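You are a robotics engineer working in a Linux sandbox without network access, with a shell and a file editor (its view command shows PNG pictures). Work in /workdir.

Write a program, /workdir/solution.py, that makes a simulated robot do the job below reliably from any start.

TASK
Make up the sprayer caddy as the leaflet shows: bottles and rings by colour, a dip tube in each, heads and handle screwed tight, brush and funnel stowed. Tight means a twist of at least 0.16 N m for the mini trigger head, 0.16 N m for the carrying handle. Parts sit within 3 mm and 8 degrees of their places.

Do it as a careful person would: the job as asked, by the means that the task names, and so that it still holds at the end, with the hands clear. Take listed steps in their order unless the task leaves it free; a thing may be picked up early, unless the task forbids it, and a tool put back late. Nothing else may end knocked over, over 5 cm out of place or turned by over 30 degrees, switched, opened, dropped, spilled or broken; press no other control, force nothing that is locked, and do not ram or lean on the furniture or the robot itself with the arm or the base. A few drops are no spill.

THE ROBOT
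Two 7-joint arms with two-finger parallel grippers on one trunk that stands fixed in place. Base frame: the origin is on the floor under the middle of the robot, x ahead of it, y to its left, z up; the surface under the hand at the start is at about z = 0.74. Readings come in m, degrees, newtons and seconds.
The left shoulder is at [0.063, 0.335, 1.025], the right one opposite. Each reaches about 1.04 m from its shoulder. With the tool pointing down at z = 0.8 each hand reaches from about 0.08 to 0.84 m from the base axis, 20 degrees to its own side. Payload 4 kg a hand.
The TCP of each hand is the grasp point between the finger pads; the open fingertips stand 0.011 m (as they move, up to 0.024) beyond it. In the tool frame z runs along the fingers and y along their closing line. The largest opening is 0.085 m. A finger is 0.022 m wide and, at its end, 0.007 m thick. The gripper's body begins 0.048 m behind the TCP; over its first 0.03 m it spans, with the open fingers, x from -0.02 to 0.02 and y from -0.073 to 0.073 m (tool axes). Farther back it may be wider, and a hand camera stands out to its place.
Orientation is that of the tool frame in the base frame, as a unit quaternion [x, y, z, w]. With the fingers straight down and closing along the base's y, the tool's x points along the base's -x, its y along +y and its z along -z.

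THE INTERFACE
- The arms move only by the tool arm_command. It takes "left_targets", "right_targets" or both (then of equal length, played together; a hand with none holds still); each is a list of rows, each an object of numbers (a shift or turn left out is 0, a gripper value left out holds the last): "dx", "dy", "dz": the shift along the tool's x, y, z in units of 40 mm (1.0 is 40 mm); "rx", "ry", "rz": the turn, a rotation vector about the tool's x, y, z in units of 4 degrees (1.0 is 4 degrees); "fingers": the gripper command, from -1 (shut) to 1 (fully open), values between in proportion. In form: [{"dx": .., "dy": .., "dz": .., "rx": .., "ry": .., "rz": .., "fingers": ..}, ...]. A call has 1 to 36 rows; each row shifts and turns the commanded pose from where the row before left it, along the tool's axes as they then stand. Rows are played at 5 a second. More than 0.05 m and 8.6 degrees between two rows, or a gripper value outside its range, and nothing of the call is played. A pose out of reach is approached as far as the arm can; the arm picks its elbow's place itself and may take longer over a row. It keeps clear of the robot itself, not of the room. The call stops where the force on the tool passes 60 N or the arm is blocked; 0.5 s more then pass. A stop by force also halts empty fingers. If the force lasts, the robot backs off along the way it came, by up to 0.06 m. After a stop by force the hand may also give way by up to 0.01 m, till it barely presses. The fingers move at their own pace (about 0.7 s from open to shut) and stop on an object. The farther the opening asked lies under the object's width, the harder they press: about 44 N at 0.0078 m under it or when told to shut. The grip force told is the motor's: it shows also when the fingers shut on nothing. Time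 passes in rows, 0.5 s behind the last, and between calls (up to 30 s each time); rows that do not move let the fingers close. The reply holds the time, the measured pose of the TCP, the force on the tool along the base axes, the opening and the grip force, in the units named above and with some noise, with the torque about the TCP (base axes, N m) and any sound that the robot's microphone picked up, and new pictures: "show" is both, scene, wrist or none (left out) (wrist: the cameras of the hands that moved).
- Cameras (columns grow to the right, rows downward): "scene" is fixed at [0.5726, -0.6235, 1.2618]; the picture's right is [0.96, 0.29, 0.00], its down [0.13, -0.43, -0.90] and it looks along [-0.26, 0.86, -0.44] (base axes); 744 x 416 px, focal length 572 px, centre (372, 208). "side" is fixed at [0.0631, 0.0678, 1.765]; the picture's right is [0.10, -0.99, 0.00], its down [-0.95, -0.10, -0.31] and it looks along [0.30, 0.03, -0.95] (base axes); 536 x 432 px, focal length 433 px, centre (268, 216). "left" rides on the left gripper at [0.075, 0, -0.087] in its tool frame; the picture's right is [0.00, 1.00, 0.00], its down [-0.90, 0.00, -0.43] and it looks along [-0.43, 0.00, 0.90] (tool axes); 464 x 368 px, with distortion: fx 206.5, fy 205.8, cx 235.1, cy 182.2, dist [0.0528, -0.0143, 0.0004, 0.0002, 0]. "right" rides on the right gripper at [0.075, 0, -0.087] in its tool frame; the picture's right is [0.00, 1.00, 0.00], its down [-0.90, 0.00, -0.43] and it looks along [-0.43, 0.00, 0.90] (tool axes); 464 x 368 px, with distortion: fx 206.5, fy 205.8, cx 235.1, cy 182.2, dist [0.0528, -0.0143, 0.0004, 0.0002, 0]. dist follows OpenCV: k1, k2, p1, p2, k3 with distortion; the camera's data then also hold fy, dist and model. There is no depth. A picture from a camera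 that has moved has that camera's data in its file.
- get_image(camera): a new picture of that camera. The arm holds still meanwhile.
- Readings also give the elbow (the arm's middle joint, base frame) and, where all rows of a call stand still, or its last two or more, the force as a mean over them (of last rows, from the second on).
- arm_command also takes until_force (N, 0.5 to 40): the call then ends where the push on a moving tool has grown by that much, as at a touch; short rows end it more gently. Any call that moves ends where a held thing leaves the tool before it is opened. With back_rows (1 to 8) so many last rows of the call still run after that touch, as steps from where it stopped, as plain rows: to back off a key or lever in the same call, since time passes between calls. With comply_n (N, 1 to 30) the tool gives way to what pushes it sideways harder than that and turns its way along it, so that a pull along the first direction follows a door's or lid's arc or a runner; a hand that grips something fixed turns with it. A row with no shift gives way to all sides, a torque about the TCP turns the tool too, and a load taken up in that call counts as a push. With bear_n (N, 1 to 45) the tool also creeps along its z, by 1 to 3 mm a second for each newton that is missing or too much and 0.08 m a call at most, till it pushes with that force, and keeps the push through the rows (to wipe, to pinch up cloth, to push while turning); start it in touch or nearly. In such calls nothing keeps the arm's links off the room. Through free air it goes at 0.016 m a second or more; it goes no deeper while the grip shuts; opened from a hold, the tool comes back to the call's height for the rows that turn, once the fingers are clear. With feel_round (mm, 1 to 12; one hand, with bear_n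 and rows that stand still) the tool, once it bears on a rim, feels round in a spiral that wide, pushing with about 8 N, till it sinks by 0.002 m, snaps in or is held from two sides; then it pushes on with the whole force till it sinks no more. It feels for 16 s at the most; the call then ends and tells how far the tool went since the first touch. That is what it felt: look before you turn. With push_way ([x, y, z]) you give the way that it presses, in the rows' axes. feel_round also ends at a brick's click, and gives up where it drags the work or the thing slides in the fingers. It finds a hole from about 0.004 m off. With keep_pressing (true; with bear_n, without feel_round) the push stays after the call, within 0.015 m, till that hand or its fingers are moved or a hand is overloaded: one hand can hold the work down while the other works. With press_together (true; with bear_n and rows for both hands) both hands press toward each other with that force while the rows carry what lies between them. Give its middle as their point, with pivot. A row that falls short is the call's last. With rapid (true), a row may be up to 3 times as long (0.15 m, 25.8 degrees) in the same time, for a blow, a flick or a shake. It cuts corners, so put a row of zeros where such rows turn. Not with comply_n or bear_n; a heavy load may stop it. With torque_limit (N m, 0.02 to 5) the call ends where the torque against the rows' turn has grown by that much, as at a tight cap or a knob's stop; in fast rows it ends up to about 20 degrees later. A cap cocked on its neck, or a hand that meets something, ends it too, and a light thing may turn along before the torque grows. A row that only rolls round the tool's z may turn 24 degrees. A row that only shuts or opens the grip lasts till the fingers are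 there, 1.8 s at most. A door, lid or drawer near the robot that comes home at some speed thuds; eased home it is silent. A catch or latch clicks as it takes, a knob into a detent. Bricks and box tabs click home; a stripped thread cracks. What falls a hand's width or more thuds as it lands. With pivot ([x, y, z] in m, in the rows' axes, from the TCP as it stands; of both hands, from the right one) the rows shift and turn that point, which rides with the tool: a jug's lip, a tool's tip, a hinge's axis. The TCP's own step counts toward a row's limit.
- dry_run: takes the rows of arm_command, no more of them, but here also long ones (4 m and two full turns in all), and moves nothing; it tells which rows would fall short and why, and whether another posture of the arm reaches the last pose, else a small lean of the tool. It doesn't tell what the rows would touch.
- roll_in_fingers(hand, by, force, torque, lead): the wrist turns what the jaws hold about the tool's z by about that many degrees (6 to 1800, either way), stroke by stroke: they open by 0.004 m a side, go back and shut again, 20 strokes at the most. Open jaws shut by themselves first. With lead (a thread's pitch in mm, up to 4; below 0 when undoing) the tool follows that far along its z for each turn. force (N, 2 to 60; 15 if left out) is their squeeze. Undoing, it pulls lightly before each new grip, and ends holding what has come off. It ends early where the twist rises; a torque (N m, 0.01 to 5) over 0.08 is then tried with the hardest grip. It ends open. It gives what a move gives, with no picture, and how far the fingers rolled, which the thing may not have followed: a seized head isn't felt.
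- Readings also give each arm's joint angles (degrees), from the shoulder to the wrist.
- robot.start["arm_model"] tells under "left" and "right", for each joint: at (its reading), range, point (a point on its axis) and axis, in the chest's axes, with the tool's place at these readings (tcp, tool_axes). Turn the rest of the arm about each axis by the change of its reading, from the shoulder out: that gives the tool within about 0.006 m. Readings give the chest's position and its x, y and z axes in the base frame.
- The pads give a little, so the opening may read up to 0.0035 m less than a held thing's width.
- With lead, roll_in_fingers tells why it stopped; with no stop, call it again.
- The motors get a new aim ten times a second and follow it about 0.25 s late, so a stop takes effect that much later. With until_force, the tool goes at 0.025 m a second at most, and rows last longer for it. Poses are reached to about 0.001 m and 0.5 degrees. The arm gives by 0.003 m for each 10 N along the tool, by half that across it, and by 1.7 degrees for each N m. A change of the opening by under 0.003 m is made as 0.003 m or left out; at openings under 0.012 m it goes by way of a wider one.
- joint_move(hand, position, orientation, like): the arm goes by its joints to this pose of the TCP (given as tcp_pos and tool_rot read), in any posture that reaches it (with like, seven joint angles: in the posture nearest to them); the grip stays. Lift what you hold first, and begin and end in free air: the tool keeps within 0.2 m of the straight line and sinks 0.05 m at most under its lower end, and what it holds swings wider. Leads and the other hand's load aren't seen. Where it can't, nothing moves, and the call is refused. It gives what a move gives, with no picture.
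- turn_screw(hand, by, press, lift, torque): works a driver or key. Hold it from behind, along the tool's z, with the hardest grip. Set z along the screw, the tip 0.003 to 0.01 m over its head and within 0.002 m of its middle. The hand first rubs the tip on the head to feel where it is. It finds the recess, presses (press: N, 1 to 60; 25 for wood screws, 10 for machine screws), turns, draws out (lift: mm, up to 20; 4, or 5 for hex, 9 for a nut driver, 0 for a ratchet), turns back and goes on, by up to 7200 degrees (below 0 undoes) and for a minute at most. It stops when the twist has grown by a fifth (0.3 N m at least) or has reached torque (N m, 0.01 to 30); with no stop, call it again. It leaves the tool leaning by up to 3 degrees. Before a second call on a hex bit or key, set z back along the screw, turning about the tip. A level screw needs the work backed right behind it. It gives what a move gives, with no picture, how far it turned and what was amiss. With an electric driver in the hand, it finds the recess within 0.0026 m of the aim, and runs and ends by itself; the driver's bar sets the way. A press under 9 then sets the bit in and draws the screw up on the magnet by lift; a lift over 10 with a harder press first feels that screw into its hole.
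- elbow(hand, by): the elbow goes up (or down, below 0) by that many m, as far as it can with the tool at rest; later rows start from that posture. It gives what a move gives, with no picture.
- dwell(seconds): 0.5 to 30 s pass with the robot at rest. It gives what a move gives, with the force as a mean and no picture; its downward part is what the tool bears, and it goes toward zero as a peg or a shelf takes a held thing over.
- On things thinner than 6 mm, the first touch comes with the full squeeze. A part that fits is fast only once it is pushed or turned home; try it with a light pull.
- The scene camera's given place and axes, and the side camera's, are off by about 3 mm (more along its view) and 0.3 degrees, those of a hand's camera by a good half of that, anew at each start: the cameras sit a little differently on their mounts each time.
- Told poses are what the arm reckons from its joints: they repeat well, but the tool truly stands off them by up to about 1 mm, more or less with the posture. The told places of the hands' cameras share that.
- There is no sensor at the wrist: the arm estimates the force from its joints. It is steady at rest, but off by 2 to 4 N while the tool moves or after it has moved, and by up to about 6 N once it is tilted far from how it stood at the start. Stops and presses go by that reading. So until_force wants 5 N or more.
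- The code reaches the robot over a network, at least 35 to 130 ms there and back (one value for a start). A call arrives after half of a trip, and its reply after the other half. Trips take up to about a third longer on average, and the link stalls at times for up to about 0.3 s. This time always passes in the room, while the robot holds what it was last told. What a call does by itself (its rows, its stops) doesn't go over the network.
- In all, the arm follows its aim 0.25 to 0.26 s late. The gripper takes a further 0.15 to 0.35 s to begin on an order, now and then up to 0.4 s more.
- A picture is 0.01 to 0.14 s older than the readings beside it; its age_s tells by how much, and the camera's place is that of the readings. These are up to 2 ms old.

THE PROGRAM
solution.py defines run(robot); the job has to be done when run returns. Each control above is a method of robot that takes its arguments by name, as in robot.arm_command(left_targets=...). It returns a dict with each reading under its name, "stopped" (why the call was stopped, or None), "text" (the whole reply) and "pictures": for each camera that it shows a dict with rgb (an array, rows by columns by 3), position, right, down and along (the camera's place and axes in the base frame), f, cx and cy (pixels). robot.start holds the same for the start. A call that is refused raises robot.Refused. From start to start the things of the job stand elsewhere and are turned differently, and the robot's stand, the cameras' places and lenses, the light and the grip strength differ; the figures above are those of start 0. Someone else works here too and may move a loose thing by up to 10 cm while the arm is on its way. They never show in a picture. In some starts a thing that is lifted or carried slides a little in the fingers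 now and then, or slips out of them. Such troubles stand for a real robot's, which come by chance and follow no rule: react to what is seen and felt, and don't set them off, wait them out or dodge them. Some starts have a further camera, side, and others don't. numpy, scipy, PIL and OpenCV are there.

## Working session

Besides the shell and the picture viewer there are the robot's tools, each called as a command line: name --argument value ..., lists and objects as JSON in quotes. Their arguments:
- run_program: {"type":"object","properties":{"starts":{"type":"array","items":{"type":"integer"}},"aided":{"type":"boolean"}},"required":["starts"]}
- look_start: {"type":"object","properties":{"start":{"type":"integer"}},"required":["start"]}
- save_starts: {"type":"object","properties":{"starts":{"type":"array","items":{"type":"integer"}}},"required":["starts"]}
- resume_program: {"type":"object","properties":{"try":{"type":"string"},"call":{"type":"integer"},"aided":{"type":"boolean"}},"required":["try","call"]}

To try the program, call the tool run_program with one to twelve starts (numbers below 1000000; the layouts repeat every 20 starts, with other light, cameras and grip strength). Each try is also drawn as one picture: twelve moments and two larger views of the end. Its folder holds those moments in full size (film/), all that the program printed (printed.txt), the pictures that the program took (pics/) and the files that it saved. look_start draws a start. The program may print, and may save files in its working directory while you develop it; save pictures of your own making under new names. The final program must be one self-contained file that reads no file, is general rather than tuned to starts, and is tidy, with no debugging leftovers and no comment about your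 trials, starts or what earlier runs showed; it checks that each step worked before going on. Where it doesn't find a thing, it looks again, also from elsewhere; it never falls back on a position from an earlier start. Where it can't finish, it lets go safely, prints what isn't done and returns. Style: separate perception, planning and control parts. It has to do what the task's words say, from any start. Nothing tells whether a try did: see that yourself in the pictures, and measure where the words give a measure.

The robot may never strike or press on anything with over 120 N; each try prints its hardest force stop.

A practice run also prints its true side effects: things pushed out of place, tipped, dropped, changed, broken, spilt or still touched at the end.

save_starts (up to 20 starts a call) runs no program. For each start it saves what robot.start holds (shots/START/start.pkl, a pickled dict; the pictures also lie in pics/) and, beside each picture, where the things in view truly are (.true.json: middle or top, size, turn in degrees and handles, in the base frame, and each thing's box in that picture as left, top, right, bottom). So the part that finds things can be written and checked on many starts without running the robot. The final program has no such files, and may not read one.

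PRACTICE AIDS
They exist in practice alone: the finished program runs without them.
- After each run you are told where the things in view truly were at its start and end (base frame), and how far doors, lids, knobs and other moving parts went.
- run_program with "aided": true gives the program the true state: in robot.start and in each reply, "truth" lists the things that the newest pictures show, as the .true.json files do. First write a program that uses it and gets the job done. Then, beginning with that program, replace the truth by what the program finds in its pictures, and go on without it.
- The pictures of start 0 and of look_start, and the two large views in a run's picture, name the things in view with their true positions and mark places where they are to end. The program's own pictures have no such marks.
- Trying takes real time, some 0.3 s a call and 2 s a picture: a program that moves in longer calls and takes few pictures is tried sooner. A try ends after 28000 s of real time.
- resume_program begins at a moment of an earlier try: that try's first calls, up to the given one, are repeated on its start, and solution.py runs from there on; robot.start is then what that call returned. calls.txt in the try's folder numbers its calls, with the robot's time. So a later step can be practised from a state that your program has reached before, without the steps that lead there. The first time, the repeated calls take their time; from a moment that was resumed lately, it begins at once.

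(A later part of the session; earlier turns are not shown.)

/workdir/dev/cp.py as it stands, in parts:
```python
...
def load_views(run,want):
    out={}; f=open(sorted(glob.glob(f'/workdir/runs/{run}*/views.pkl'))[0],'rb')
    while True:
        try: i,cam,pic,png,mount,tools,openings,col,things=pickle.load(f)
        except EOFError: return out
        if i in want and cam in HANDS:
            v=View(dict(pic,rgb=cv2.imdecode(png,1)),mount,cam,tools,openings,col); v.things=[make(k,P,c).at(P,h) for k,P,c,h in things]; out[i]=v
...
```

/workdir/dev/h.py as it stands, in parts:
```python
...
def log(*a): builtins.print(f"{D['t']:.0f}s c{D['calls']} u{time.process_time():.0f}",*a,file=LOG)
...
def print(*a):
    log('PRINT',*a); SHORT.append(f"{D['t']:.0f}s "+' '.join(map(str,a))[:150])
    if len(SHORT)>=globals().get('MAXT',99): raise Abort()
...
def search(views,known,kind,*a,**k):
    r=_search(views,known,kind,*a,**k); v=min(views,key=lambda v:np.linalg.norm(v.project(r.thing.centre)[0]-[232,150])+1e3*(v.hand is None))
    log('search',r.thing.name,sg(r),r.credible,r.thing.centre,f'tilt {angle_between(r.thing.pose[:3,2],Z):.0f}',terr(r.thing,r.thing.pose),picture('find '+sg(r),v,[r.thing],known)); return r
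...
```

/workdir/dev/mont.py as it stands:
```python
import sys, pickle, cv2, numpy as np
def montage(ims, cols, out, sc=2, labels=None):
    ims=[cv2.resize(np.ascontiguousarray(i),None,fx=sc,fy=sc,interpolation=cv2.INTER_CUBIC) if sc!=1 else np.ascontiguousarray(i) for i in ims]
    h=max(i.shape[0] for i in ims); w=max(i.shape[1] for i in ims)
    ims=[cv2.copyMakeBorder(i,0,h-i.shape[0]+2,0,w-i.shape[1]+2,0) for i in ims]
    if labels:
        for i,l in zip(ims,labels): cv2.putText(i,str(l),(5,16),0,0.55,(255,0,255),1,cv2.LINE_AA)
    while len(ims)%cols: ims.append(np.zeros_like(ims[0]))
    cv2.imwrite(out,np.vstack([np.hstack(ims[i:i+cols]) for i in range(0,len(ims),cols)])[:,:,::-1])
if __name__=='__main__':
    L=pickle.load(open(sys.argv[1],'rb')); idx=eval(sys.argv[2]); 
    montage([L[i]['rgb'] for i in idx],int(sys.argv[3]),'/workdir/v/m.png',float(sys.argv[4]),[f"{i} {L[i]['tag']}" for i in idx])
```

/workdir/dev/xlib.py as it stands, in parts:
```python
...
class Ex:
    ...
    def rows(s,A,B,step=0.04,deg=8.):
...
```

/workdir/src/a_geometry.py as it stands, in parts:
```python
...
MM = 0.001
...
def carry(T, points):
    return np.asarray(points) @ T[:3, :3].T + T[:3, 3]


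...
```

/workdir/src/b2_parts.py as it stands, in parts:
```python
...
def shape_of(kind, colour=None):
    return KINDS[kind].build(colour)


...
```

```bash
cd /workdir && cat src/g_job.py dev/h.py dev/cfg.py dev/lg.sh dev/cp.py
```

```text
# ======================================================================================
# The job
# ======================================================================================

class Job:
    """Fills the caddy's slots in the leaflet's order."""

    PATIENCE = 6        # failures after which a slot is given up

    def __init__(self, robot):
        self.body = Body(robot)
        self.scene = Scene(self.nearest_wall())
        self.pilot = Pilot(self.body, self.scene)
        self.hands = Hands(self.body, self.scene, self.pilot)

    def nearest_wall(self):
        """The wall on the left can be no nearer than the left arm stands at the start."""
        hand = carry(self.body.tool("left"), whole_hand(WIDEST).corners)[:, 1].max()
        arm = self.body.arms["left"].balls(self.body.joints("left"))[0][:, 1].max() + Arm.GIRTH
        return max(hand, arm, self.body.arms["left"].shoulder[1] + 0.12) + 5 * MM

    def wanted(self, kind, colour):
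        """How many things of a kind and colour the job needs but has not found."""
        needed = sum((slot.kind, slot.colour) == (kind, colour) and not slot.part for slot in self.scene.slots)
        return (needed if kind in FITS else 1) - len(self.scene.loose(kind, colour))

    def find_all(self, views, kind, colour=None, **where):
        while self.wanted(kind, colour) > 0 and self.scene.find(views, kind, colour, **where):
            pass
        return self.wanted(kind, colour) <= 0

    def survey(self):
        scene = self.scene
        fixed = [self.body.view(camera, picture) for camera, picture in self.body.robot.start["pictures"].items()
                 if camera not in HANDS]
        views = self.pilot.scan_table()
        for hand in HANDS:
            own = [view for view in views if view.hand == hand]
            error = self.body.calibrate(hand, sorted(own, key=lambda view: view.pose[2, 2])[:2])
            for view in own:
                view.pose = view.pose @ error
        scene.wall = find_wall(views) or scene.wall
        unseen = scene.things.pop()
        self.find_all(views, "caddy")
        self.find_all(views + fixed, "leaflet", area=np.array([[0.65, -0.15], [1.0, 0.45]]))
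        for kind in ("rack", "board"):
            self.find_all(views, kind)
        for kind, colour in itertools.product(("bottle", "ring"), POCKETS):
            self.find_all(views + fixed * (kind == "bottle"), kind, colour)
        for kind in ("handle", "tube", "brush"):
            self.find_all(views, kind)
        board = scene.one("board")
        views = [view for view in views if view.hand == "right"]
        if board:
            along = board.pose[:3, 0] * np.sign(board.pose[0, 0])
            stations = (0.12, PITCHED), (0.06, FACING), (-0.06, FACING), (-0.17, FACING)
            views += self.pilot.scan("right", [(*(board.centre + offset * along)[:2], 0.9, lean) for offset, lean in stations])
        self.find_all(views, "funnel")
        if board:
            self.find_all(views, "head", area=np.clip(board.centre[:2] + [[-0.28, -0.14], [0.28, 0.14]], *scene.area()))

    def hunt(self, kind, colour):
        """Looks for things that are missing: first round where they were last, then all over the table."""
        scene = self.scene
        for old in [thing for thing in scene.last_seen if (thing.kind, thing.colour) == (kind, colour)]:
            if self.find_all(self.pilot.scan_round(old.centre), kind, colour, area=scene.area(old.centre, 0.16)):
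                return True
        return self.find_all(self.pilot.scan_table(), kind, colour)

    def catch_up(self):
        """Looks for what has gone from its place, so that the hands can keep clear of it."""
        for old in list(self.scene.last_seen):
            if self.wanted(old.kind, old.colour) > 0:
                self.hunt(old.kind, old.colour)
        self.scene.last_seen = []

    def choose(self, slots):
        """The slot, part and plan to go on with, and the least room that the plan leaves."""
        for least_room, detours in ((1.5 * MM, False), (1.5 * MM, True), (0.3 * MM, True), (-1 * MM, True)):
            best = Plan(), None, None
            for slot in slots if slots[0].colour else slots[:1]:
                for part in self.scene.loose(slot.kind, slot.colour):
                    plan = self.hands.planner(part, least_room).plan(slot, self.scene.seat(slot), detours=detours)
                    best = min(best, (plan, slot, part), key=lambda option: option[0].cost)
                    if best[0].cost < (2.3 if part.pose[2, 2] < 0.9 else 0.8):
                        return *best, least_room
            if best[0].start:
                return *best, least_room
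        raise Trouble(f"no way to take and fit the {slots[0].name}")

    def carry_on(self, slot, part):
        """Takes a held part one step nearer to its slot."""
        for least_room in (1.5 * MM, 0.0):
            step = self.hands.planner(part, least_room).plan(slot, self.scene.seat(slot), self.hands.held(part)).step
            if isinstance(step, Meeting):
                return self.hands.hand_over(part, step)
            if step:
                return self.hands.fit(part, slot, step) if step.in_slot else self.hands.set_down(part, step)
        raise Trouble(f"no way to bring the {part.name} to its place")

    def recover(self):
        """Sorts out what the hands hold after a step that failed."""
        for hand in HANDS:
            part = self.scene.load(hand)
            self.body.rest(hand)
            if part and not self.body.holds(hand):
                part.pose, part.hand = self.body.tool(hand) @ part.pose, None
                self.scene.lose(part)

    def fill(self, kind):
        slot = None
        while slots := [slot for slot in self.scene.slots if slot.kind == kind and not slot.done and slot.failures < self.PATIENCE]:
            part = self.scene.load("left") or self.scene.load("right")
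            slot = slot if part else min(slots, key=lambda slot: slot.failures)
            try:
                self.catch_up()
                if part:
                    self.carry_on(slot, part)
                    continue
                if not self.scene.loose(kind, slot.colour):
                    self.hunt(kind, slot.colour)
                plan, slot, part, least_room = self.choose(slots)
                self.hands.take(part, plan.start, least_room)
            except Moved as moved:
                print(f"Not where it was: {moved}.")
                slot.failures += 0.5
            except Trouble as trouble:
                print(f"Trouble: {trouble}.")
                slot.failures += 1
                self.recover()

    def run(self):
        self.survey()
        for kind in FITS:
            self.fill(kind)
        for hand in HANDS:
            self.pilot.park(hand)
        undone = [slot.name for slot in self.scene.slots if not slot.done]
        print("Not done: " + ", ".join(undone) + "." if undone else "The caddy is made up.")


def run(robot):
    cv2.setNumThreads(1)
    Job(robot).run()
# ---- development harness ----
import sys,time,pickle,os,traceback,builtins,resource
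np.set_printoptions(precision=4,suppress=True,linewidth=200,legacy='1.25')
exec(open('/workdir/dev/cfg.py').read())
D=dict(calls=0,pics=0,t=0,job=None,truth=[],n=0); LOG=open('log.txt','w',buffering=1); VIEWS=open('views.pkl','wb'); T0=time.time()
def log(*a): builtins.print(f"{D['t']:.0f}s c{D['calls']} u{time.process_time():.0f}",*a,file=LOG)
SHORT=[]
class Abort(BaseException): pass
def print(*a):
    log('PRINT',*a); SHORT.append(f"{D['t']:.0f}s "+' '.join(map(str,a))[:150])
    if len(SHORT)>=globals().get('MAXT',99): raise Abort()
class Proxy:
    def __init__(s,r): s.r=r; s.start=r.start; s.Refused=r.Refused
    def __getattr__(s,n):
        def f(**k):
            try: r=getattr(s.r,n)(**k)
            except s.Refused as e: log('REFUSED',n,str(e)[:200]); raise
            finally: D['calls']+=1
            D['t']=r.get('time_s',D['t'])
            if r.get('truth'): t=r['truth']; D['truth']=t['things'] if isinstance(t,dict) else t
            if n=='get_image': D['pics']+=1
            else:
                h=k.get('hand') or ('left' if 'left_targets' in k else 'right'); rows=k.get(h+'_targets',[])
                extra=[l[:160] for l in r['text'].split('\n') if not l.startswith(('left_','right_','chest','time_s')) and not any(w in l for w in('joints allow','stops so far','hardest press of'))]
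                log('   .',n[:5],h[0],len(rows),{a:b for a,b in k.items() if a in('until_force','bear_n','torque_limit')} or '',np.array(r[h+'_tcp_pos']),'F',r[h+'_force'],'Mz',r[h+'_torque'][2],'w',r[h+'_opening'],r[h+'_grasp_force'],'q',np.round(r[h+'_joint angles']).astype(int),*extra)
            return r
        return f
def dump_things(): return [(t.kind,t.pose.copy(),t.colour,t.hand) for t in D['job'].scene.things]
def picture(tag,view,things,others):
    os.makedirs('ov',exist_ok=True); t=things[0]; c=carry(view.placed(t),t.shape.centre); u,d=view.project(c); r=max(28,min(200,1.5*t.shape.radius*view.focal[0]/max(d,.03))); k=300/(2*r)
    im=cv2.warpAffine(view.rgb,np.array([[k,0,150-k*u[0]],[0,k,150-k*u[1]]]),(300,300),flags=cv2.INTER_CUBIC)
    for t in things:
        for p in visible_edges(view,t,others,step=max(1.5,5/k))[1]: cv2.circle(im,tuple(np.round(((p-u)*k+150)*16).astype(int)),12,(255,0,255),-1,cv2.LINE_AA,4)
    D['n']+=1; cv2.putText(im,f"{D['n']} {tag}",(3,14),0,.45,(255,255,0),1); cv2.imwrite(f"ov/{D['n']:03d}.jpg",im[...,::-1]); return f"ov{D['n']}"
def wrap_method(cls,name,after=None,before=None):
    f=getattr(cls,name)
    def g(self,*a,**k):
        b=before(self,*a,**k) if before else None
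        r=f(self,*a,**k)
        if after: after(self,r,b,*a,**k)
        return r
    setattr(cls,name,g)
def dp(A,B): return f"d{((B[:3,3]-A[:3,3])*1000).round(1)} r{np.degrees(rotation_vector(B[:3,:3]@A[:3,:3].T)).round(1)}"
def terr(thing,P):
    c=carry(P,thing.shape.centre); k=[t for t in D['truth'] if thing.kind in t['name'] and (not thing.colour or thing.colour in t['name'])]
    k=min(k,key=lambda t:np.linalg.norm(np.array(t['centre'])-c),default=None)
    return '' if k is None or np.linalg.norm(k['centre']-c)>.05 else f"truth-est {((k['centre']-c)*1000).round(1)} tilt {k.get('tilt')}"
def sg(s): return f"m{s.match:.2f} s{s.support:.2f}"
def _view(self,r,b,camera,pic):
    r.index=D['pics']; pickle.dump((r.index,camera,{k:v for k,v in pic.items() if k!='rgb'},cv2.imencode('.png',r.rgb)[1],self.mounts.get(camera,np.eye(4)),r.tools,r.openings,r.table_colour,dump_things() if D['job'] else []),VIEWS); VIEWS.flush()
wrap_method(Body,'view',_view)
wrap_method(Body,'calibrate',lambda s,r,b,h,v:log('calib',h,(r[:3,3]*1000).round(2)))
_search=search
def search(views,known,kind,*a,**k):
    r=_search(views,known,kind,*a,**k); v=min(views,key=lambda v:np.linalg.norm(v.project(r.thing.centre)[0]-[232,150])+1e3*(v.hand is None))
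    log('search',r.thing.name,sg(r),r.credible,r.thing.centre,f'tilt {angle_between(r.thing.pose[:3,2],Z):.0f}',terr(r.thing,r.thing.pose),picture('find '+sg(r),v,[r.thing],known)); return r
_examine=examine
def examine(*a,**k): D['last']=r=_examine(*a,**k); return r
_polish=polish
def polish(*a,**k): D['last']=r=_polish(*a,**k); return r
wrap_method(Scene,'recheck',lambda s,r,b,t,v,near:log(' recheck',t.name,r,sg(D['last']),dp(b,t.pose),terr(t,t.pose),f'v{v[-1].index}',picture('re '+sg(D['last']),v[-1],[t],s.things) if (not r or t is D.get('target')) else ''),lambda s,t,v,near:t.pose.copy())
wrap_method(Scene,'measure_load',lambda s,r,b,t,v,tk,sp:log(' load',t.name,sg(r),dp(b,r.thing.pose),(t.pose[:3,3]*1000).round(1),terr(t,v[-1].placed(t)),f'v{v[-1].index}',picture('load '+sg(r),v[-1],[r.thing],s.others(t))),lambda s,t,v,tk,sp:tk.copy())
wrap_method(Scene,'measure_offered',lambda s,r,b,t,v:log(' offered',t.name,sg(r),dp(t.pose,r.thing.pose),f'v{v[-1].index}',picture('offer '+sg(r),v[-1],[r.thing],s.others(t))))
wrap_method(Scene,'aim',lambda s,r,b,slot,v:log(' aim',r[:3,3],dp(s.seat(slot),r),v and picture('aim',v[-1],[x.part for x in s.slots[::-1] if x.pocket==slot.pocket and x.part and slot.kind in ON_BOTTLE] or [s.one('caddy')],s.things)))
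wrap_method(Scene,'inspect',lambda s,r,b,slot,v:log(' inspect',slot.name,sg(r[0]),dp(slot.part.pose,r[0].thing.pose),terr(slot.part,slot.part.pose),f'v{v[-1].index}',picture('insp '+sg(r[0]),v[-1],[r[0].thing],s.others(slot.part))))
def sd(st): return f"{st.hand} tilt {angle_between(st.tool[:3,2],-Z):.0f} w{st.grasp.width/MM:.0f} at {st.tool[:3,3]} cost {st.cost:.2f} open {st.opening:.3f} rise {st.rise:.3f}"
wrap_method(Hands,'take',None,lambda s,p,st,lr:(D.update(target=p),log('TAKE',p.name,sd(st),lr)))
wrap_method(Hands,'hand_over',None,lambda s,p,m:log('HANDOVER',p.name,m.taker,m.place[:3,3],f'{m.cost:.2f}'))
wrap_method(Hands,'set_down',None,lambda s,p,st:log('SETDOWN',p.name,sd(st)))
wrap_method(Hands,'fit',lambda s,r,b,p,slot,st:(log('DONE',slot.name),checkpoint()),lambda s,p,slot,st:log('FIT',slot.name,sd(st)))
wrap_method(Hands,'press_in',lambda s,r,b,p,slot,st:log(' in:',slot.kind,'calls',D['calls']-b,dp(st.tool,s.body.tool(st.hand)),'seat',st.place[:3,3]),lambda *a:D['calls'])
wrap_method(Hands,'tighten',lambda s,r,b,slot,*a:log(' tight',slot.kind,f'from {b:.0f} turned {b-slot.spin:.0f} spin {wrap(slot.spin):.0f}'),lambda s,slot,*a:slot.spin)
wrap_method(Hands,'wind',lambda s,r,b,h,*a,**k:log(f'  wind {r:.1f} twist {s.body.twist(h)} w{s.body.opening(h)}'))
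wrap_method(Body,'track',None,lambda s,h,g,*a:log('    . off',((s.tool(h)[:3,3]-g[:3,3])*1000).round(1)) if gap(s.tool(h),g)>.0012 else 0)
wrap_method(Job,'hunt',lambda s,r,b,*a:log('HUNT',*a,r))
def checkpoint():
    j=D['job']; sc=j.scene; os.makedirs('cp',exist_ok=True)
    pickle.dump(dict(things=dump_things(),slots=[(sc.things.index(x.part) if x.part else None,x.spin,x.done) for x in sc.slots],wall=sc.wall,mounts=j.body.mounts,colours=j.body.table_colours,start={k:v for k,v in D['start'].items() if k not in('pictures','truth')},calls=D['calls']),open(f"cp/{D['calls']}.pkl",'wb')); log('CHECKPOINT',D['calls'])
wrap_method(Job,'survey',lambda s,r,b:(log('SURVEYED wall',s.scene.wall,len(s.scene.things)),checkpoint()))
def run(robot):
    cv2.setNumThreads(1); p=Proxy(robot); D['start']=robot.start; cp=None
    if RESUME:
        cp=pickle.load(open(f'/workdir/runs/{RESUME[0]}/cp/{RESUME[1]}.pkl','rb')); D['start']=p.start=cp['start']; D['calls']=cp['calls']
    try:
        D['job']=j=Job(p)
        if cp:
            j.body.readings=robot.start; j.body.aims={h:j.body.tool(h) for h in HANDS}; sc=j.scene; sc.wall=cp['wall']; sc.things=[make(k,P,c) for k,P,c,h in cp['things']]; j.body.mounts=cp['mounts']; j.body.table_colours=cp['colours']; j.survey=lambda:None
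            for x,(i,spin,done) in zip(sc.slots,cp['slots']): x.part=None if i is None else sc.things[i]; x.spin=spin; x.done=done
        for x in j.scene.slots:
            if not ONLY(x): x.failures=99
        if 'setup' in globals(): setup(j)
        j.run()
    except Abort: pass
    except Exception: log(traceback.format_exc()); SHORT.append(traceback.format_exc()[-900:])
    builtins.print('\n'.join(SHORT[-14:]),f"\nsim {D['t']:.0f} cpu {time.process_time():.0f} real {time.time()-T0:.0f} calls {D['calls']} mem {resource.getrusage(0).ru_maxrss//1024}")
RESUME=None; MAXT=7
ONLY=lambda x: True
#!/bin/bash
# lg.sh RUN [pattern]: the log without the single calls
grep -v '    \. ' /workdir/runs/$1*/log.txt | grep -E "${2:-.}" | cut -c1-${3:-190}
from dv import *
class FakeRobot:
    Refused=Exception
    def __init__(s,start): s.start=start
def load_cp(run,call):
    cp=pickle.load(open(sorted(glob.glob(f'/workdir/runs/{run}*/cp/{call}.pkl'))[0],'rb')); j=Job(FakeRobot(cp['start'])); sc=j.scene
    sc.wall=cp['wall']; sc.things=[make(k,P,c) for k,P,c,h in cp['things']]; j.body.mounts=cp['mounts']
    for x,(i,spin,done) in zip(sc.slots,cp['slots']): x.part=None if i is None else sc.things[i]; x.spin=spin; x.done=done
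    return j
def load_views(run,want):
    out={}; f=open(sorted(glob.glob(f'/workdir/runs/{run}*/views.pkl'))[0],'rb')
    while True:
        try: i,cam,pic,png,mount,tools,openings,col,things=pickle.load(f)
        except EOFError: return out
        if i in want and cam in HANDS:
            v=View(dict(pic,rgb=cv2.imdecode(png,1)),mount,cam,tools,openings,col); v.things=[make(k,P,c).at(P,h) for k,P,c,h in things]; out[i]=v
def sd(st): return st and (f"{st.hand} tilt {angle_between(st.tool[:3,2],-Z):.0f} w{st.grasp.width/MM:.0f} at {st.tool[:3,3]} cost {st.cost:.2f}" if isinstance(st,Stop) else f"meet {st.taker} {st.cost:.2f}")
```

```bash
cd /workdir && cat dev/dv.py | head -40; ls dev; ls runs | tail -8; grep -v '    \. ' runs/023_start1/log.txt | grep -E "PRINT|TAKE|FIT|DONE| in:|HUNT|SETDOWN|HANDOVER| load|inspect" | cut -c1-170 | tail -60
```

```text
"""development helpers for perception"""
import os; os.environ["OMP_NUM_THREADS"]=os.environ["OPENBLAS_NUM_THREADS"]="1"
import sys,pickle,glob,time,os
sys.path.insert(0,'/workdir/dev')
for f in [f[9:] for f in sorted(glob.glob('/workdir/src/*.py'))]: exec(compile(open('/workdir/'+f).read(),'/workdir/'+f,'exec'))
from mont import montage
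np.set_printoptions(precision=3,suppress=True,linewidth=170)
def load(r):
    if isinstance(r,int): r=f"01{6+r//10}_start{r}/"[:-1]; return pickle.load(open(f"/workdir/runs/{r}/log.pkl","rb"))
    return pickle.load(open(sorted(glob.glob(f"/workdir/runs/{r}*/log.pkl"))[0],"rb"))
def mkview(p,mount=None):
    st=p['state']; tools={h:pose(st[h+'_tcp_pos'],Rotation.from_quat(st[h+'_tool_rot']).as_matrix()) for h in('left','right')}
    return View(p,np.eye(4) if mount is None else mount,p['cam'] if p['cam'] in tools else None,tools,{h:st[h+'_opening'] for h in tools})
def overlay(view,things,others=(),sc=3,around=None,half=None,size=None):
    im=cv2.resize(view.rgb,None,fx=sc,fy=sc,interpolation=cv2.INTER_CUBIC); allp=[]
    for t in things:
        _,px,_,_,_=visible_edges(view,t,list(things)+list(others),step=1.5); allp.append(px)
        for u in px: cv2.circle(im,tuple(np.round(((u+.5)*sc-.5)*16).astype(int)),10,(255,0,255),-1,cv2.LINE_AA,4)
    if around is not None:
        c,d=view.project(np.array(around)); r=half*view.focal[0]/d*sc; c=(c+.5)*sc-.5; k=size/(2*r)
        im=cv2.warpAffine(im,np.array([[k,0,size/2-k*c[0]],[0,k,size/2-k*c[1]]]),(size,size),flags=cv2.INTER_AREA if k<1 else cv2.INTER_LINEAR)
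    return im
def closeup(view,thing,others=(),size=300,pad=1.15):
    c=carry(view.placed(thing),thing.shape.centre); half=thing.shape.radius*pad
    d=view.project(c)[1]; sc=max(1,min(8,int(np.ceil(size/(2*half*view.focal[0]/max(d,.02))))))
    return overlay(view,[thing],others,sc,c,half,size)
def truths(L):
    T={}
    for p in L:
        t=p['start'].get('truth') if p['tag']=='start' else p.get('truth')
        t=(t['things'] if isinstance(t,dict) else t) or []
        for k in t: T[(k['name'],tuple(k['centre']))]=k
    return list(T.values())
def calib(views):
    h=views[0].hand
    th=Thing('fingers',pads_shape(views[0].openings[h]),np.eye(4),hand=h)
    u=Unknown(th,2.0,0.02,pivot=[0.075,0,-0.087]); fit_edges([u],views,blurs=(4,3,2,1.3,.9,.7))
    C=invert(views[0].tools[h])@views[0].pose
    return invert(C)@invert(th.pose)@C,u
def true_things(L):
cfg.py
cp.py
crop.py
dv.py
h.py
lg.sh
mk.py
mont.py
o1.txt
o2.txt
ov.py
pfit.py
pgrip.py
pshapes.py
r1.py
r2.py
src_old1
t0.py
t1.py
t10.py
t11.py
t12.py
t13.py
t14.py
t15.py
t2.py
t3.py
t4.py
t5.py
t6.py
t7.py
t8.py
t9.py
tri.py
world0.pkl
world1.pkl
world10.pkl
world11.pkl
world12.pkl
world13.pkl
world14.pkl
world15.pkl
world16.pkl
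world17.pkl
world18.pkl
world19.pkl
world2.pkl
world3.pkl
world4.pkl
world5.pkl
world6.pkl
world7.pkl
world8.pkl
world9.pkl
worlds.py
x1.py
x2.py
x3.py
x4.py
x5.py
x6.py
x7.py
x8.py
x9.py
xlib.py
021_start2
022_start2
023_start0
023_start1
023_start2
023_start3
023_start4
023_start6
314s c195 u38 HUNT ring green True
314s c195 u39 TAKE green ring left tilt 10 w33 at [0.3907 0.2502 0.7668] cost 0.12 open 0.047 rise 0.016 0.0015
335s c208 u39  load green ring m0.60 s0.86 d[-2.8 -0.3  3.7] r[ 0.2 -2.   0. ] [ 0.9 -0.3 30.7] truth-est [3.  1.6 3. ] tilt 0 v50 ov56
335s c208 u39 FIT ring at the green pocket left tilt 8 w33 at [0.5137 0.1375 0.8545] cost 0.10 open 0.047 rise 0.029
342s c215 u40  load green ring m0.34 s0.84 d[-3.2  0.4  4.3] r[ 0.4 -2.8 -0. ] [ 0.5  0.4 31.3] truth-est [3.5 0.8 3.9] tilt 2 v52 ov58
385s c247 u40  in: ring calls 32 d[-1.6 -0.5 -2.8] r[-0.  -0.3  0.3] seat [0.5108 0.1374 0.824 ]
390s c251 u40  inspect ring at the green pocket m-0.30 s0.75 d[-0.7 -0.7 -1.2] r[0.2 0.4 0.4] truth-est [ 0.6  0.3 -0.5] tilt 0 v53 ov60
390s c251 u40 DONE ring at the green pocket
390s c251 u41 TAKE yellow ring left tilt 0 w33 at [0.3798 0.1379 0.7653] cost 0.14 open 0.047 rise 0.016 0.0015
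410s c264 u41  load yellow ring m0.64 s0.82 d[-2.3  0.2  2.7] r[ 0.6 -3.5 -0.2] [-1.8  0.2 28.1] truth-est [ 2.7 -0.3  2.4] tilt 0 v56 ov63
410s c264 u41 FIT ring at the yellow pocket left tilt 3 w33 at [0.4695 0.2294 0.8522] cost 0.00 open 0.047 rise 0.029
417s c271 u41  load yellow ring m0.29 s0.83 d[-2.4  0.   2.5] r[ 1.1 -3.8  0.2] [-1.9  0.  27.9] truth-est [2.  0.8 3.1] tilt 3 v58 ov65
430s c279 u41  in: ring calls 8 d[-1.  -0.3 -2.6] r[ 0.2 -0.  -0.5] seat [0.4695 0.2289 0.824 ]
434s c283 u41  inspect ring at the yellow pocket m-0.33 s0.79 d[ 0.7  0.  -1.8] r[-0.1  1.   0.4] truth-est [ 1.9  0.7 -0.5] tilt 0 v59 ov67
434s c283 u41 DONE ring at the yellow pocket
434s c283 u42 TAKE red ring left tilt 10 w33 at [0.3222 0.3469 0.7668] cost 0.23 open 0.047 rise 0.016 0.0015
455s c296 u42  load red ring m0.61 s0.83 d[-3.3 -0.   4. ] r[ 0.6 -2.3 -0.4] [ 1.3 -0.  30.6] truth-est [3.5 1.3 4. ] tilt 0 v62 ov70
455s c296 u42 FIT ring at the red pocket left tilt 8 w33 at [0.6042 0.1786 0.8545] cost 0.10 open 0.047 rise 0.029
463s c304 u43  load red ring m0.42 s0.74 d[-3.4  0.4  3.6] r[ 1.2 -3.8 -0.7] [ 1.2  0.4 30.2] truth-est [3.3 0.3 3.4] tilt 3 v64 ov72
481s c315 u43  in: ring calls 11 d[ 0.3  0.5 -0.4] r[-0.1 -0.2 -0.3] seat [0.6014 0.1779 0.824 ]
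485s c319 u43  inspect ring at the red pocket m-0.23 s0.71 d[-2.2 -0.1 -1. ] r[ 0.5  1.5 -0.1] truth-est [-1.5  0.3 -0.5] tilt 0 v65 ov74
485s c319 u43 DONE ring at the red pocket
485s c319 u43 TAKE blue ring left tilt 10 w33 at [0.3615 0.2138 0.7668] cost 0.11 open 0.047 rise 0.016 0.0015
507s c332 u44  load blue ring m0.60 s0.80 d[-2.6  0.4  3.8] r[ 0.3 -2.3 -0.4] [ 1.9  0.4 30. ] truth-est [ 3.5 -0.5  3.3] tilt 0 v68 ov77
507s c332 u44 FIT ring at the blue pocket left tilt 8 w33 at [0.5628 0.2704 0.8539] cost 0.10 open 0.047 rise 0.029
515s c340 u44  load blue ring m0.38 s0.87 d[-2.4  0.6  3.8] r[ 0.5 -2.  -1.2] [ 2.1  0.6 30.1] truth-est [2.8 1.  2.9] tilt 2 v70 ov79
528s c348 u44  in: ring calls 8 d[-1.2  0.3 -1.9] r[ 0.1 -0.5  0.1] seat [0.56  0.27  0.824]
533s c352 u44  inspect ring at the blue pocket m-0.23 s0.82 d[-0.6  0.7 -2.5] r[0.2 1.  0.5] truth-est [ 0.8  1.  -0.5] tilt 0 v71 ov81
533s c352 u44 DONE ring at the blue pocket
533s c352 u46 TAKE tube left tilt 12 w12 at [ 0.4884 -0.1139  0.8638] cost 0.37 open 0.026 rise 0.096 0.0015
554s c365 u46  load tube m-0.40 s0.67 d[-0.5  0.   0. ] r[-0.   0.2  0. ] [ 22.5   0.  111.8] truth-est [ 0.7  0.6 -0.2] tilt 0 v74 ov84
554s c365 u46 FIT tube at the green pocket left tilt 12 w12 at [0.5112 0.1388 0.8766] cost 0.19 open 0.026 rise 0.091
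561s c372 u46  load tube m-0.41 s0.59 d[ 0.2 -0.5  0. ] r[ 0.2  0.2 -0.1] [ 23.2  -0.5 111.8] truth-est [ 0.3 -0.1 -0.3] tilt 0 v76 ov86
570s c374 u47  in: tube calls 2 d[-0.5 -0.8  0. ] r[-0.   0.   0.1] seat [0.5104 0.1383 0.7626]
575s c378 u47  inspect tube at the green pocket m-0.46 s0.44 d[0.7 0.1 2.4] r[0.1 0.4 0.2] truth-est [-0.2 -0.9  0.4] tilt 0 v77 ov88
575s c378 u47 DONE tube at the green pocket
575s c378 u48 TAKE tube left tilt 12 w12 at [ 0.5227 -0.1137  0.8638] cost 0.34 open 0.026 rise 0.096 0.0015
594s c391 u48  load tube m-0.49 s0.59 d[-3.2 -0.7  6.7] r[-1.   1.9 -6.6] [ 18.2  -0.7 118.3] truth-est [5.1 2.9 6.1] tilt 0 v80 ov91
594s c391 u48 FIT tube at the yellow pocket left tilt 14 w12 at [0.4712 0.24   0.8819] cost 0.13 open 0.026 rise 0.091
602s c398 u49  load tube m-0.34 s0.65 d[-2.2 -1.   6.6] r[-1.1  2.2 -6.3] [ 19.2  -1.  118.2] truth-est [1.9 4.6 6.2] tilt 2 v82 ov93
681s c456 u49 PRINT Trouble: the tube at the yellow pocket does not go in.
683s c458 u49 FIT tube at the yellow pocket left tilt 14 w12 at [0.4705 0.2398 0.8819] cost 0.13 open 0.026 rise 0.091
690s c465 u49  load tube m-0.40 s0.60 d[-0.4 -1.2 -0. ] r[ 0.3  0.4 -0.2] [ 20.9  -1.2 111.5] truth-est [1.3 0.8 0.9] tilt 2 v84 ov96
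693s c468 u50  load tube m-0.33 s0.60 d[-4.3 -1.6  5.1] r[-1.4 -0.1 -9.8] [ 17.   -1.6 116.6] truth-est [1.9 5.1 5.6] tilt 1 v85 ov98
696s c471 u50  load tube m-0.35 s0.62 d[-4.4 -1.   6.3] r[-1.5  0.3 -9.6] [ 17.   -1.  117.8] truth-est [2.3 6.  5.8] tilt 0 v86 ov100
768s c529 u50 PRINT Trouble: the tube at the yellow pocket does not go in.
770s c531 u50 FIT tube at the yellow pocket left tilt 12 w12 at [0.4702 0.2377 0.8814] cost 0.12 open 0.026 rise 0.091
777s c538 u51  load tube m-0.32 s0.62 d[ 0.5 -3.2  4.5] r[ -0.6   3.9 -10.5] [ 21.9  -3.2 116.1] truth-est [1.9 4.4 6.6] tilt 2 v88 ov103
779s c541 u51  load tube m-0.28 s0.68 d[-3.1 -3.8 14.9] r[ -1.8   8.3 -13.7] [ 18.3  -3.8 126.5] truth-est [ 4.8 14.2 15.5] tilt 2 v89 ov105
782s c544 u51  load tube m-0.36 s0.71 d[-2.4 -4.  17.1] r[ -1.9  10.2 -14. ] [ 19.   -4.  128.7] truth-est [ 5.8 17.1 15.7] tilt 6 v90 ov107
859s c603 u52 PRINT Trouble: the tube at the yellow pocket does not go in.
861s c605 u52 FIT tube at the yellow pocket left tilt 22 w12 at [0.4778 0.2585 0.8893] cost 0.14 open 0.026 rise 0.091
868s c612 u52  load tube m-0.33 s0.63 d[ 0.4 -1.3 -0.3] r[ 0.3  1.4 -0.2] [ 21.8  -1.3 111.3] truth-est [1.5 2.2 1.2] tilt 8 v92 ov110
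872s c615 u52  load tube m-0.38 s0.55 d[-0.2 -1.  -0.2] r[ 0.1  1.  -0.1] [ 21.2  -1.  111.4] truth-est [1.  2.7 1.2] tilt 1 v93 ov112
880s c617 u52  in: tube calls 2 d[ 0.6  0.1 -1.1] r[-0.  -0.1  0.1] seat [0.4679 0.2288 0.7626]
886s c621 u52  inspect tube at the yellow pocket m-0.29 s0.70 d[ 0.1 -0.2 -0. ] r[-0.2  0.1  0. ] truth-est [ 1.7 -0.2  0.4] tilt 0 v94 ov114
886s c621 u52 DONE tube at the yellow pocket
886s c621 u54 TAKE tube left tilt 12 w12 at [ 0.5588 -0.1126  0.8638] cost 0.34 open 0.026 rise 0.096 0.0015
907s c634 u54  load tube m-0.53 s0.47 d[-0.1 -0.6 -0.1] r[ 0.1  0.3 -0.1] [ 23.   0. 112.] truth-est [0.7 0.6 0.4] tilt 0 v97 ov117
907s c634 u54 PRINT Trouble: the tube is not in the hand as it should be.
```

```bash
cd /workdir && cat > dev/t16.py <<'EOF'
from cp import *
import re
def arr(s): return np.array([float(x) for x in s.split()])
for st in (0,1,2,3,4,6):
    run=f'023_start{st}'; rows=[]
    for l in open(f'/workdir/runs/{run}/log.txt'):
        if ' TAKE ' in l: rows.append(None)
        m=re.search(r' load (.*?) m(\S+) s(\S+) d\[(.*?)\] r\[(.*?)\] \[(.*?)\] truth-est \[(.*?)\] tilt (\d+) v(\d+)',l)
        if m: rows.append(m)
    V=load_views(run,{int(m[9]) for m in rows if m}); print('start',st); out=''
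    for m in rows:
        if not m:
            if out: print(out)
            out=''; first=None; continue
        v=V[int(m[9])]; R=v.tools[v.hand][:3,:3]; kind=m[1].split()[-1]; sh=shape_of(kind,'red')
        held=[t for t in v.things if t.hand][0]
        if first is None: first=held.pose; out=f'{m[1]:14s}'
        Rr=Rotation.from_rotvec(np.radians(arr(m[5]))).as_matrix()@first[:3,:3]
        est=arr(m[6])*MM+Rr@sh.centre
        tru=est+R.T@arr(m[7])*MM
        out+=f' | {((tru-carry(first,sh.centre))*1000).round(1)} t{m[8]}'
    print(out)
EOF
cd dev && python3 t16.py | cut -c1-150
```

```text
start 0
green bottle   | [ 0.6 -0.7 -0.5] t0 | [ 1.   0.4 -0.2] t0
yellow bottle  | [0.3 0.3 0.3] t0 | [-0.2  0.2 -0. ] t0
red bottle     | [-0.5  0.3 -0.5] t0 | [0.6 0.1 2.1] t2
blue bottle    | [ 0.3 -0.6 -0.8] t0 | [ 0.3 -0.6 -0.3] t0
green ring     | [ 0.4 -0.4  0.3] t0 | [ 0.3 -0.8  0.7] t2
yellow ring    | [-0.  -1.1 -0.2] t0 | [ 0.4 -0.6 -0.4] t0
red ring       | [ 0.6 -0.4 -0.2] t0 | [0.5 0.2 0. ] t2 | [ 0.8 -0.5 -0.1] t0
blue ring      | [-0.9 -0.9  0.5] t0 | [-1.  -1.1  0.1] t2
tube           | [-0.6  0.4 -0.3] t0 | [-0.6 -0.1  0.4] t0
tube           | [-3.3 -0.1  1. ] t0 | [-2.7  0.7  0.5] t0
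tube           | [-0.7  0.1 -0.1] t0 | [-0.1 -0.1  0.2] t1
tube           | [-1.4 -1.7  0.3] t1 | [-1.1 -1.5 -0. ] t0
head           | [-3.5 -1.5  0.9] t101 | [-5.9 -0.3 39.1] t34 | [-8.4  0.3 38.2] t5
start 1
green bottle   | [ 1.4 -0.8 -0.7] t0 | [ 1.4 -0.4  0.3] t0
yellow bottle  | [-0.5  0.2 -0.3] t0 | [-0.4  0.1 -0.5] t1
red bottle     | [-0.2 -1.4  0.3] t0 | [-0.1 -0.9  0.3] t0
blue bottle    | [-0.1 -0.8 -0.1] t0 | [-0.2 -0.4  0.2] t1
green ring     | [ 0.1 -1.   0.2] t0 | [-0.2 -0.7 -0. ] t2
yellow ring    | [ 0.7 -0.2  0.3] t0 | [ 0.2 -0.4 -0.5] t3
red ring       | [-0.2 -0.7 -0.6] t0 | [-0.6 -0.9 -0.2] t3
blue ring      | [ 0.4 -0.4 -0.1] t0 | [ 0.  -0.6  0.6] t2
tube           | [ 0.2 -0.4  0.1] t0 | [ 0.3 -0.   0.3] t0
tube           | [-0.3  0.2 -0.1] t0 | [-0.7  0.2 -0.1] t2 | [-0.   0.2 -1.1] t2 | [-0.3  0.3 -1.6] t1 | [ 0.5  0.  -0.7] t0 | [ 0.7 -0.9 -2.1] t2 | [
tube           | [ 0.5  0.4 -0.5] t0
start 2
green bottle   | [ 1.7 -0.3  0.5] t0 | [ 1.5 -0.4  0.4] t0
yellow bottle  | [ 0.9 -1.1  0.3] t0 | [ 0.9 -0.4 -0.3] t0
red bottle     | [0.9 0.2 0.5] t0 | [ 1.1 -0.3 -0.2] t1
blue bottle    | [0.2 0.1 0.3] t0 | [-0.3 -0.8  0. ] t0
green ring     | [-0.6  0.1 -0.5] t0 | [-0.7 -0.5  0.4] t1
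yellow ring    | [-0.1 -0.3 -0.4] t0 | [-0.2 -0.9  0.4] t2
red ring       | [ 0.6  0.1 -0.4] t0 | [ 0.8 -1.1 -0.3] t0 | [ 1.2 -0.9 -0.7] t0 | [ 1.4 -0.8 -0.7] t2 | [ 0.2 -0.5 -1.9] t33 | [-0.  -0.4 -1.1] t1 | 
blue ring      | [1.9 0.3 0.3] t0 | [1.5 0.7 0.1] t0 | [1.5 0.6 0.3] t2
tube           | [-0.7 -0.5  0.2] t0 | [0.1 0.3 0.3] t0
tube           | [-2.3  1.4 -0.1] t1 | [-2.5  1.3  1.2] t1
tube           | [-0.8  1.2  0.1] t1 | [-0.6  1.3 -0.2] t1
tube           | [-2.3  0.2  0.4] t0 | [-1.7  0.4  0.7] t0

start 3
green bottle   | [-0.5  0.9 -0.3] t0 | [-1.   0.8  0.1] t0
yellow bottle  | [-1.2  0.1 -0.3] t0 | [-1.   0.7 -0.3] t0
red bottle     | [-1.1  0.1  0.2] t0 | [-0.2  0.7 -0.3] t0
blue bottle    | [ 0.2  0.3 -0.2] t0 | [ 0.1  0.6 -0.4] t0
green ring     | [-0.5  0.3 -0.1] t0 | [-0.1  0.2 -0.2] t0 | [-0.5  1.   0.3] t2
yellow ring    | [ 0.9 -0.1 -0.7] t0 | [ 0.7 -0.1 -0.6] t1
red ring       | [-0.7  0.7 -0.1] t0 | [-0.5  0.7 -0.4] t2
blue ring      | [0.2 0.3 0.7] t0 | [0.3 0.  0.3] t2 | [ 0.1  0.6 -0.3] t0 | [ 0.5  0.4 -0.3] t1 | [0.4 0.  0.1] t0
tube           | [-0.6 -0.   0.2] t0 | [-0.8  0.4 -0.1] t9 | [-0.9  0.2 -0.1] t0
tube           | [ 0.2  0.2 -0. ] t0 | [0.5 0.2 0.3] t0 | [-0.   1.2  0.5] t0
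tube           | [-0.7 -0.2  0.3] t0 | [-1.3  0.1  0.2] t1
tube           | [-1.5 -0.9 -0.1] t1 | [-1.4  0.   0. ] t1

start 4
green bottle   | [ 0.2  0.4 -0.2] t0 | [ 0.   0.9 -0.2] t0
yellow bottle  | [-0.8  0.6 -0.3] t0 | [0.4 0.8 0.2] t0
red bottle     | [-0.9 -0.   0.4] t0 | [-0.3  0.4  0.5] t0
blue bottle    | [ 0.7  0.5 -0.4] t0 | [ 1.   0.5 -0.1] t0
green ring     | [ 0.1 -0.4 -0.5] t0 | [ 0.9 -0.1  0.1] t2
yellow ring    | [-0.7  0.2 -0.1] t0 | [-0.4  0.7  0.4] t0 | [ 0.1  0.6 -0.1] t3
red ring       | [-0.2  0.4  0.2] t0 | [-1.   0.2  0.8] t2
blue ring      | [ 0.  -0.   0.2] t0 | [-0.1  0.8 -0. ] t1
tube           | [-0.1  1.   0.1] t0 | [ 0.   0.8 -0.4] t0
tube           | [-0.4 -0.9 -0.3] t1 | [-0.4 -1.5 -0.4] t1
tube           | [-0.5 -1.3 -0.4] t1 | [ 0.1 -0.5 -1.1] t1
tube           | [-1.2  0.3  0.3] t0 | [-0.2 -0.   0.1] t0
head           | [-0.4  0.5  0.6] t96 | [39.9  9.5 46.7] t75
start 6
green bottle   | [-0.9  0.9 -0.8] t0 | [-0.6  0.  -0.4] t0
yellow bottle  | [-1.4 -0.2 -0.3] t0 | [-1.4 -0.1 -0.6] t0
red bottle     | [-0.7  0.5  0.5] t0 | [-1.2  0.7  0.1] t0
blue bottle    | [-0.2 -0.  -0.3] t0 | [ 0.2 -0.8 -0.1] t0
green ring     | [-1.4 -0.5 -0.3] t0 | [-1.8 -0.2 -0.4] t2
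yellow ring    | [-1.2  0.4 -0.2] t0 | [-1.3 -0.7 -0.1] t1
red ring       | [-1.1 -0.   0.2] t0 | [-1.5 -0.  -0.5] t1 | [-1.2 -0.1 -0.1] t4 | [-1.4  0.2 -0.9] t39 | [-1.6 -0.3 -1.1] t18 | [-2.  -0.3 -1.1] t16
blue ring      | [-0.4 -0.1  0. ] t0 | [-1.1 -0.5 -0.1] t1 | [-0.3 -0.2 -0.1] t3 | [-0.8  0.5 -1.6] t32 | [-0.5 -0.1 -0.7] t9 | [-0.9  0.4 -1.2] t4
tube           | [-0.5  0.4  0.1] t0 | [-0.7 -0.2  0. ] t2
tube           | [-0.8  0.  -0.1] t1 | [-0.6 -0.1  0.2] t1
tube           | [-0.7 -0.1  0.4] t0 | [-0.1 -0.3 -0. ] t0 | [-0.7 -0.2 -0.4] t1
tube           | [-0.2  1.1 -0.2] t0 | [-0.2  1.1  0.2] t3 | [0.2 0.1 0.2] t0
head           | [-0.9 -0.6  1. ] t108 | [ 5.5 -0.3 34.2] t73 | [ 6.6 -0.5 35.4] t1
```

```bash
cd /workdir && cat dev/ov.py | head -20; python3 dev/ov.py 023_start1 84 91 93 96 98 117 56 58 && grep -n "v8[0-2] \|v97" runs/023_start1/log.txt | cut -c1-200
```

```text
import sys,glob,cv2,numpy as np
# ov.py RUN numbers... [RUN numbers...] -> v/m.png
ims=[]
for a in sys.argv[1:]:
    if '_' in a: d=sorted(glob.glob(f'/workdir/runs/{a}'))[0]; continue
    lo,hi=(a.split('-')*2)[:2] if '-' not in a else a.split('-')
    ims+=[cv2.imread(f) for n in range(int(lo),int(hi)+1) for f in glob.glob(f'{d}/ov/{n:03d}.jpg')]
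n=min(6,len(ims)); ims+=[ims[0]*0]*(-len(ims)%n)
im=np.vstack([np.hstack(ims[i:i+n]) for i in range(0,len(ims),n)])
if len(ims)>12: im=cv2.resize(im,None,fx=.8,fy=.8,interpolation=cv2.INTER_AREA)
cv2.imwrite('/workdir/v/m.png',im)
550:594s c391 u48  load tube m-0.49 s0.59 d[-3.2 -0.7  6.7] r[-1.   1.9 -6.6] [ 18.2  -0.7 118.3] truth-est [5.1 2.9 6.1] tilt 0 v80 ov91
555:598s c394 u48  recheck caddy True m-0.32 s0.55 d[-1.4  0.4  0. ] r[-0.  -0.   0.1] truth-est [ 1.  -0.4  0. ] tilt 0 v81 
556:598s c394 u49  recheck head True m-0.27 s0.70 d[0. 0. 0.] r[0. 0. 0.]  v81 
557:598s c394 u49  recheck head True m-0.43 s0.68 d[0. 0. 0.] r[0. 0. 0.]  v81 
563:602s c398 u49  recheck caddy True m-0.25 s0.71 d[ 0.1 -0.3  0. ] r[-0.   0.  -0.2] truth-est [ 0.8 -0.2  0. ] tilt 0 v82 
564:602s c398 u49  load tube m-0.34 s0.65 d[-2.2 -1.   6.6] r[-1.1  2.2 -6.3] [ 19.2  -1.  118.2] truth-est [1.9 4.6 6.2] tilt 2 v82 ov93
662:690s c465 u49  aim [0.469  0.2307 0.7626] d[0.8 0.5 0. ] r[0. 0. 0.] ov97
920:907s c634 u54  load tube m-0.53 s0.47 d[-0.1 -0.6 -0.1] r[ 0.1  0.3 -0.1] [ 23.   0. 112.] truth-est [0.7 0.6 0.4] tilt 0 v97 ov117
```

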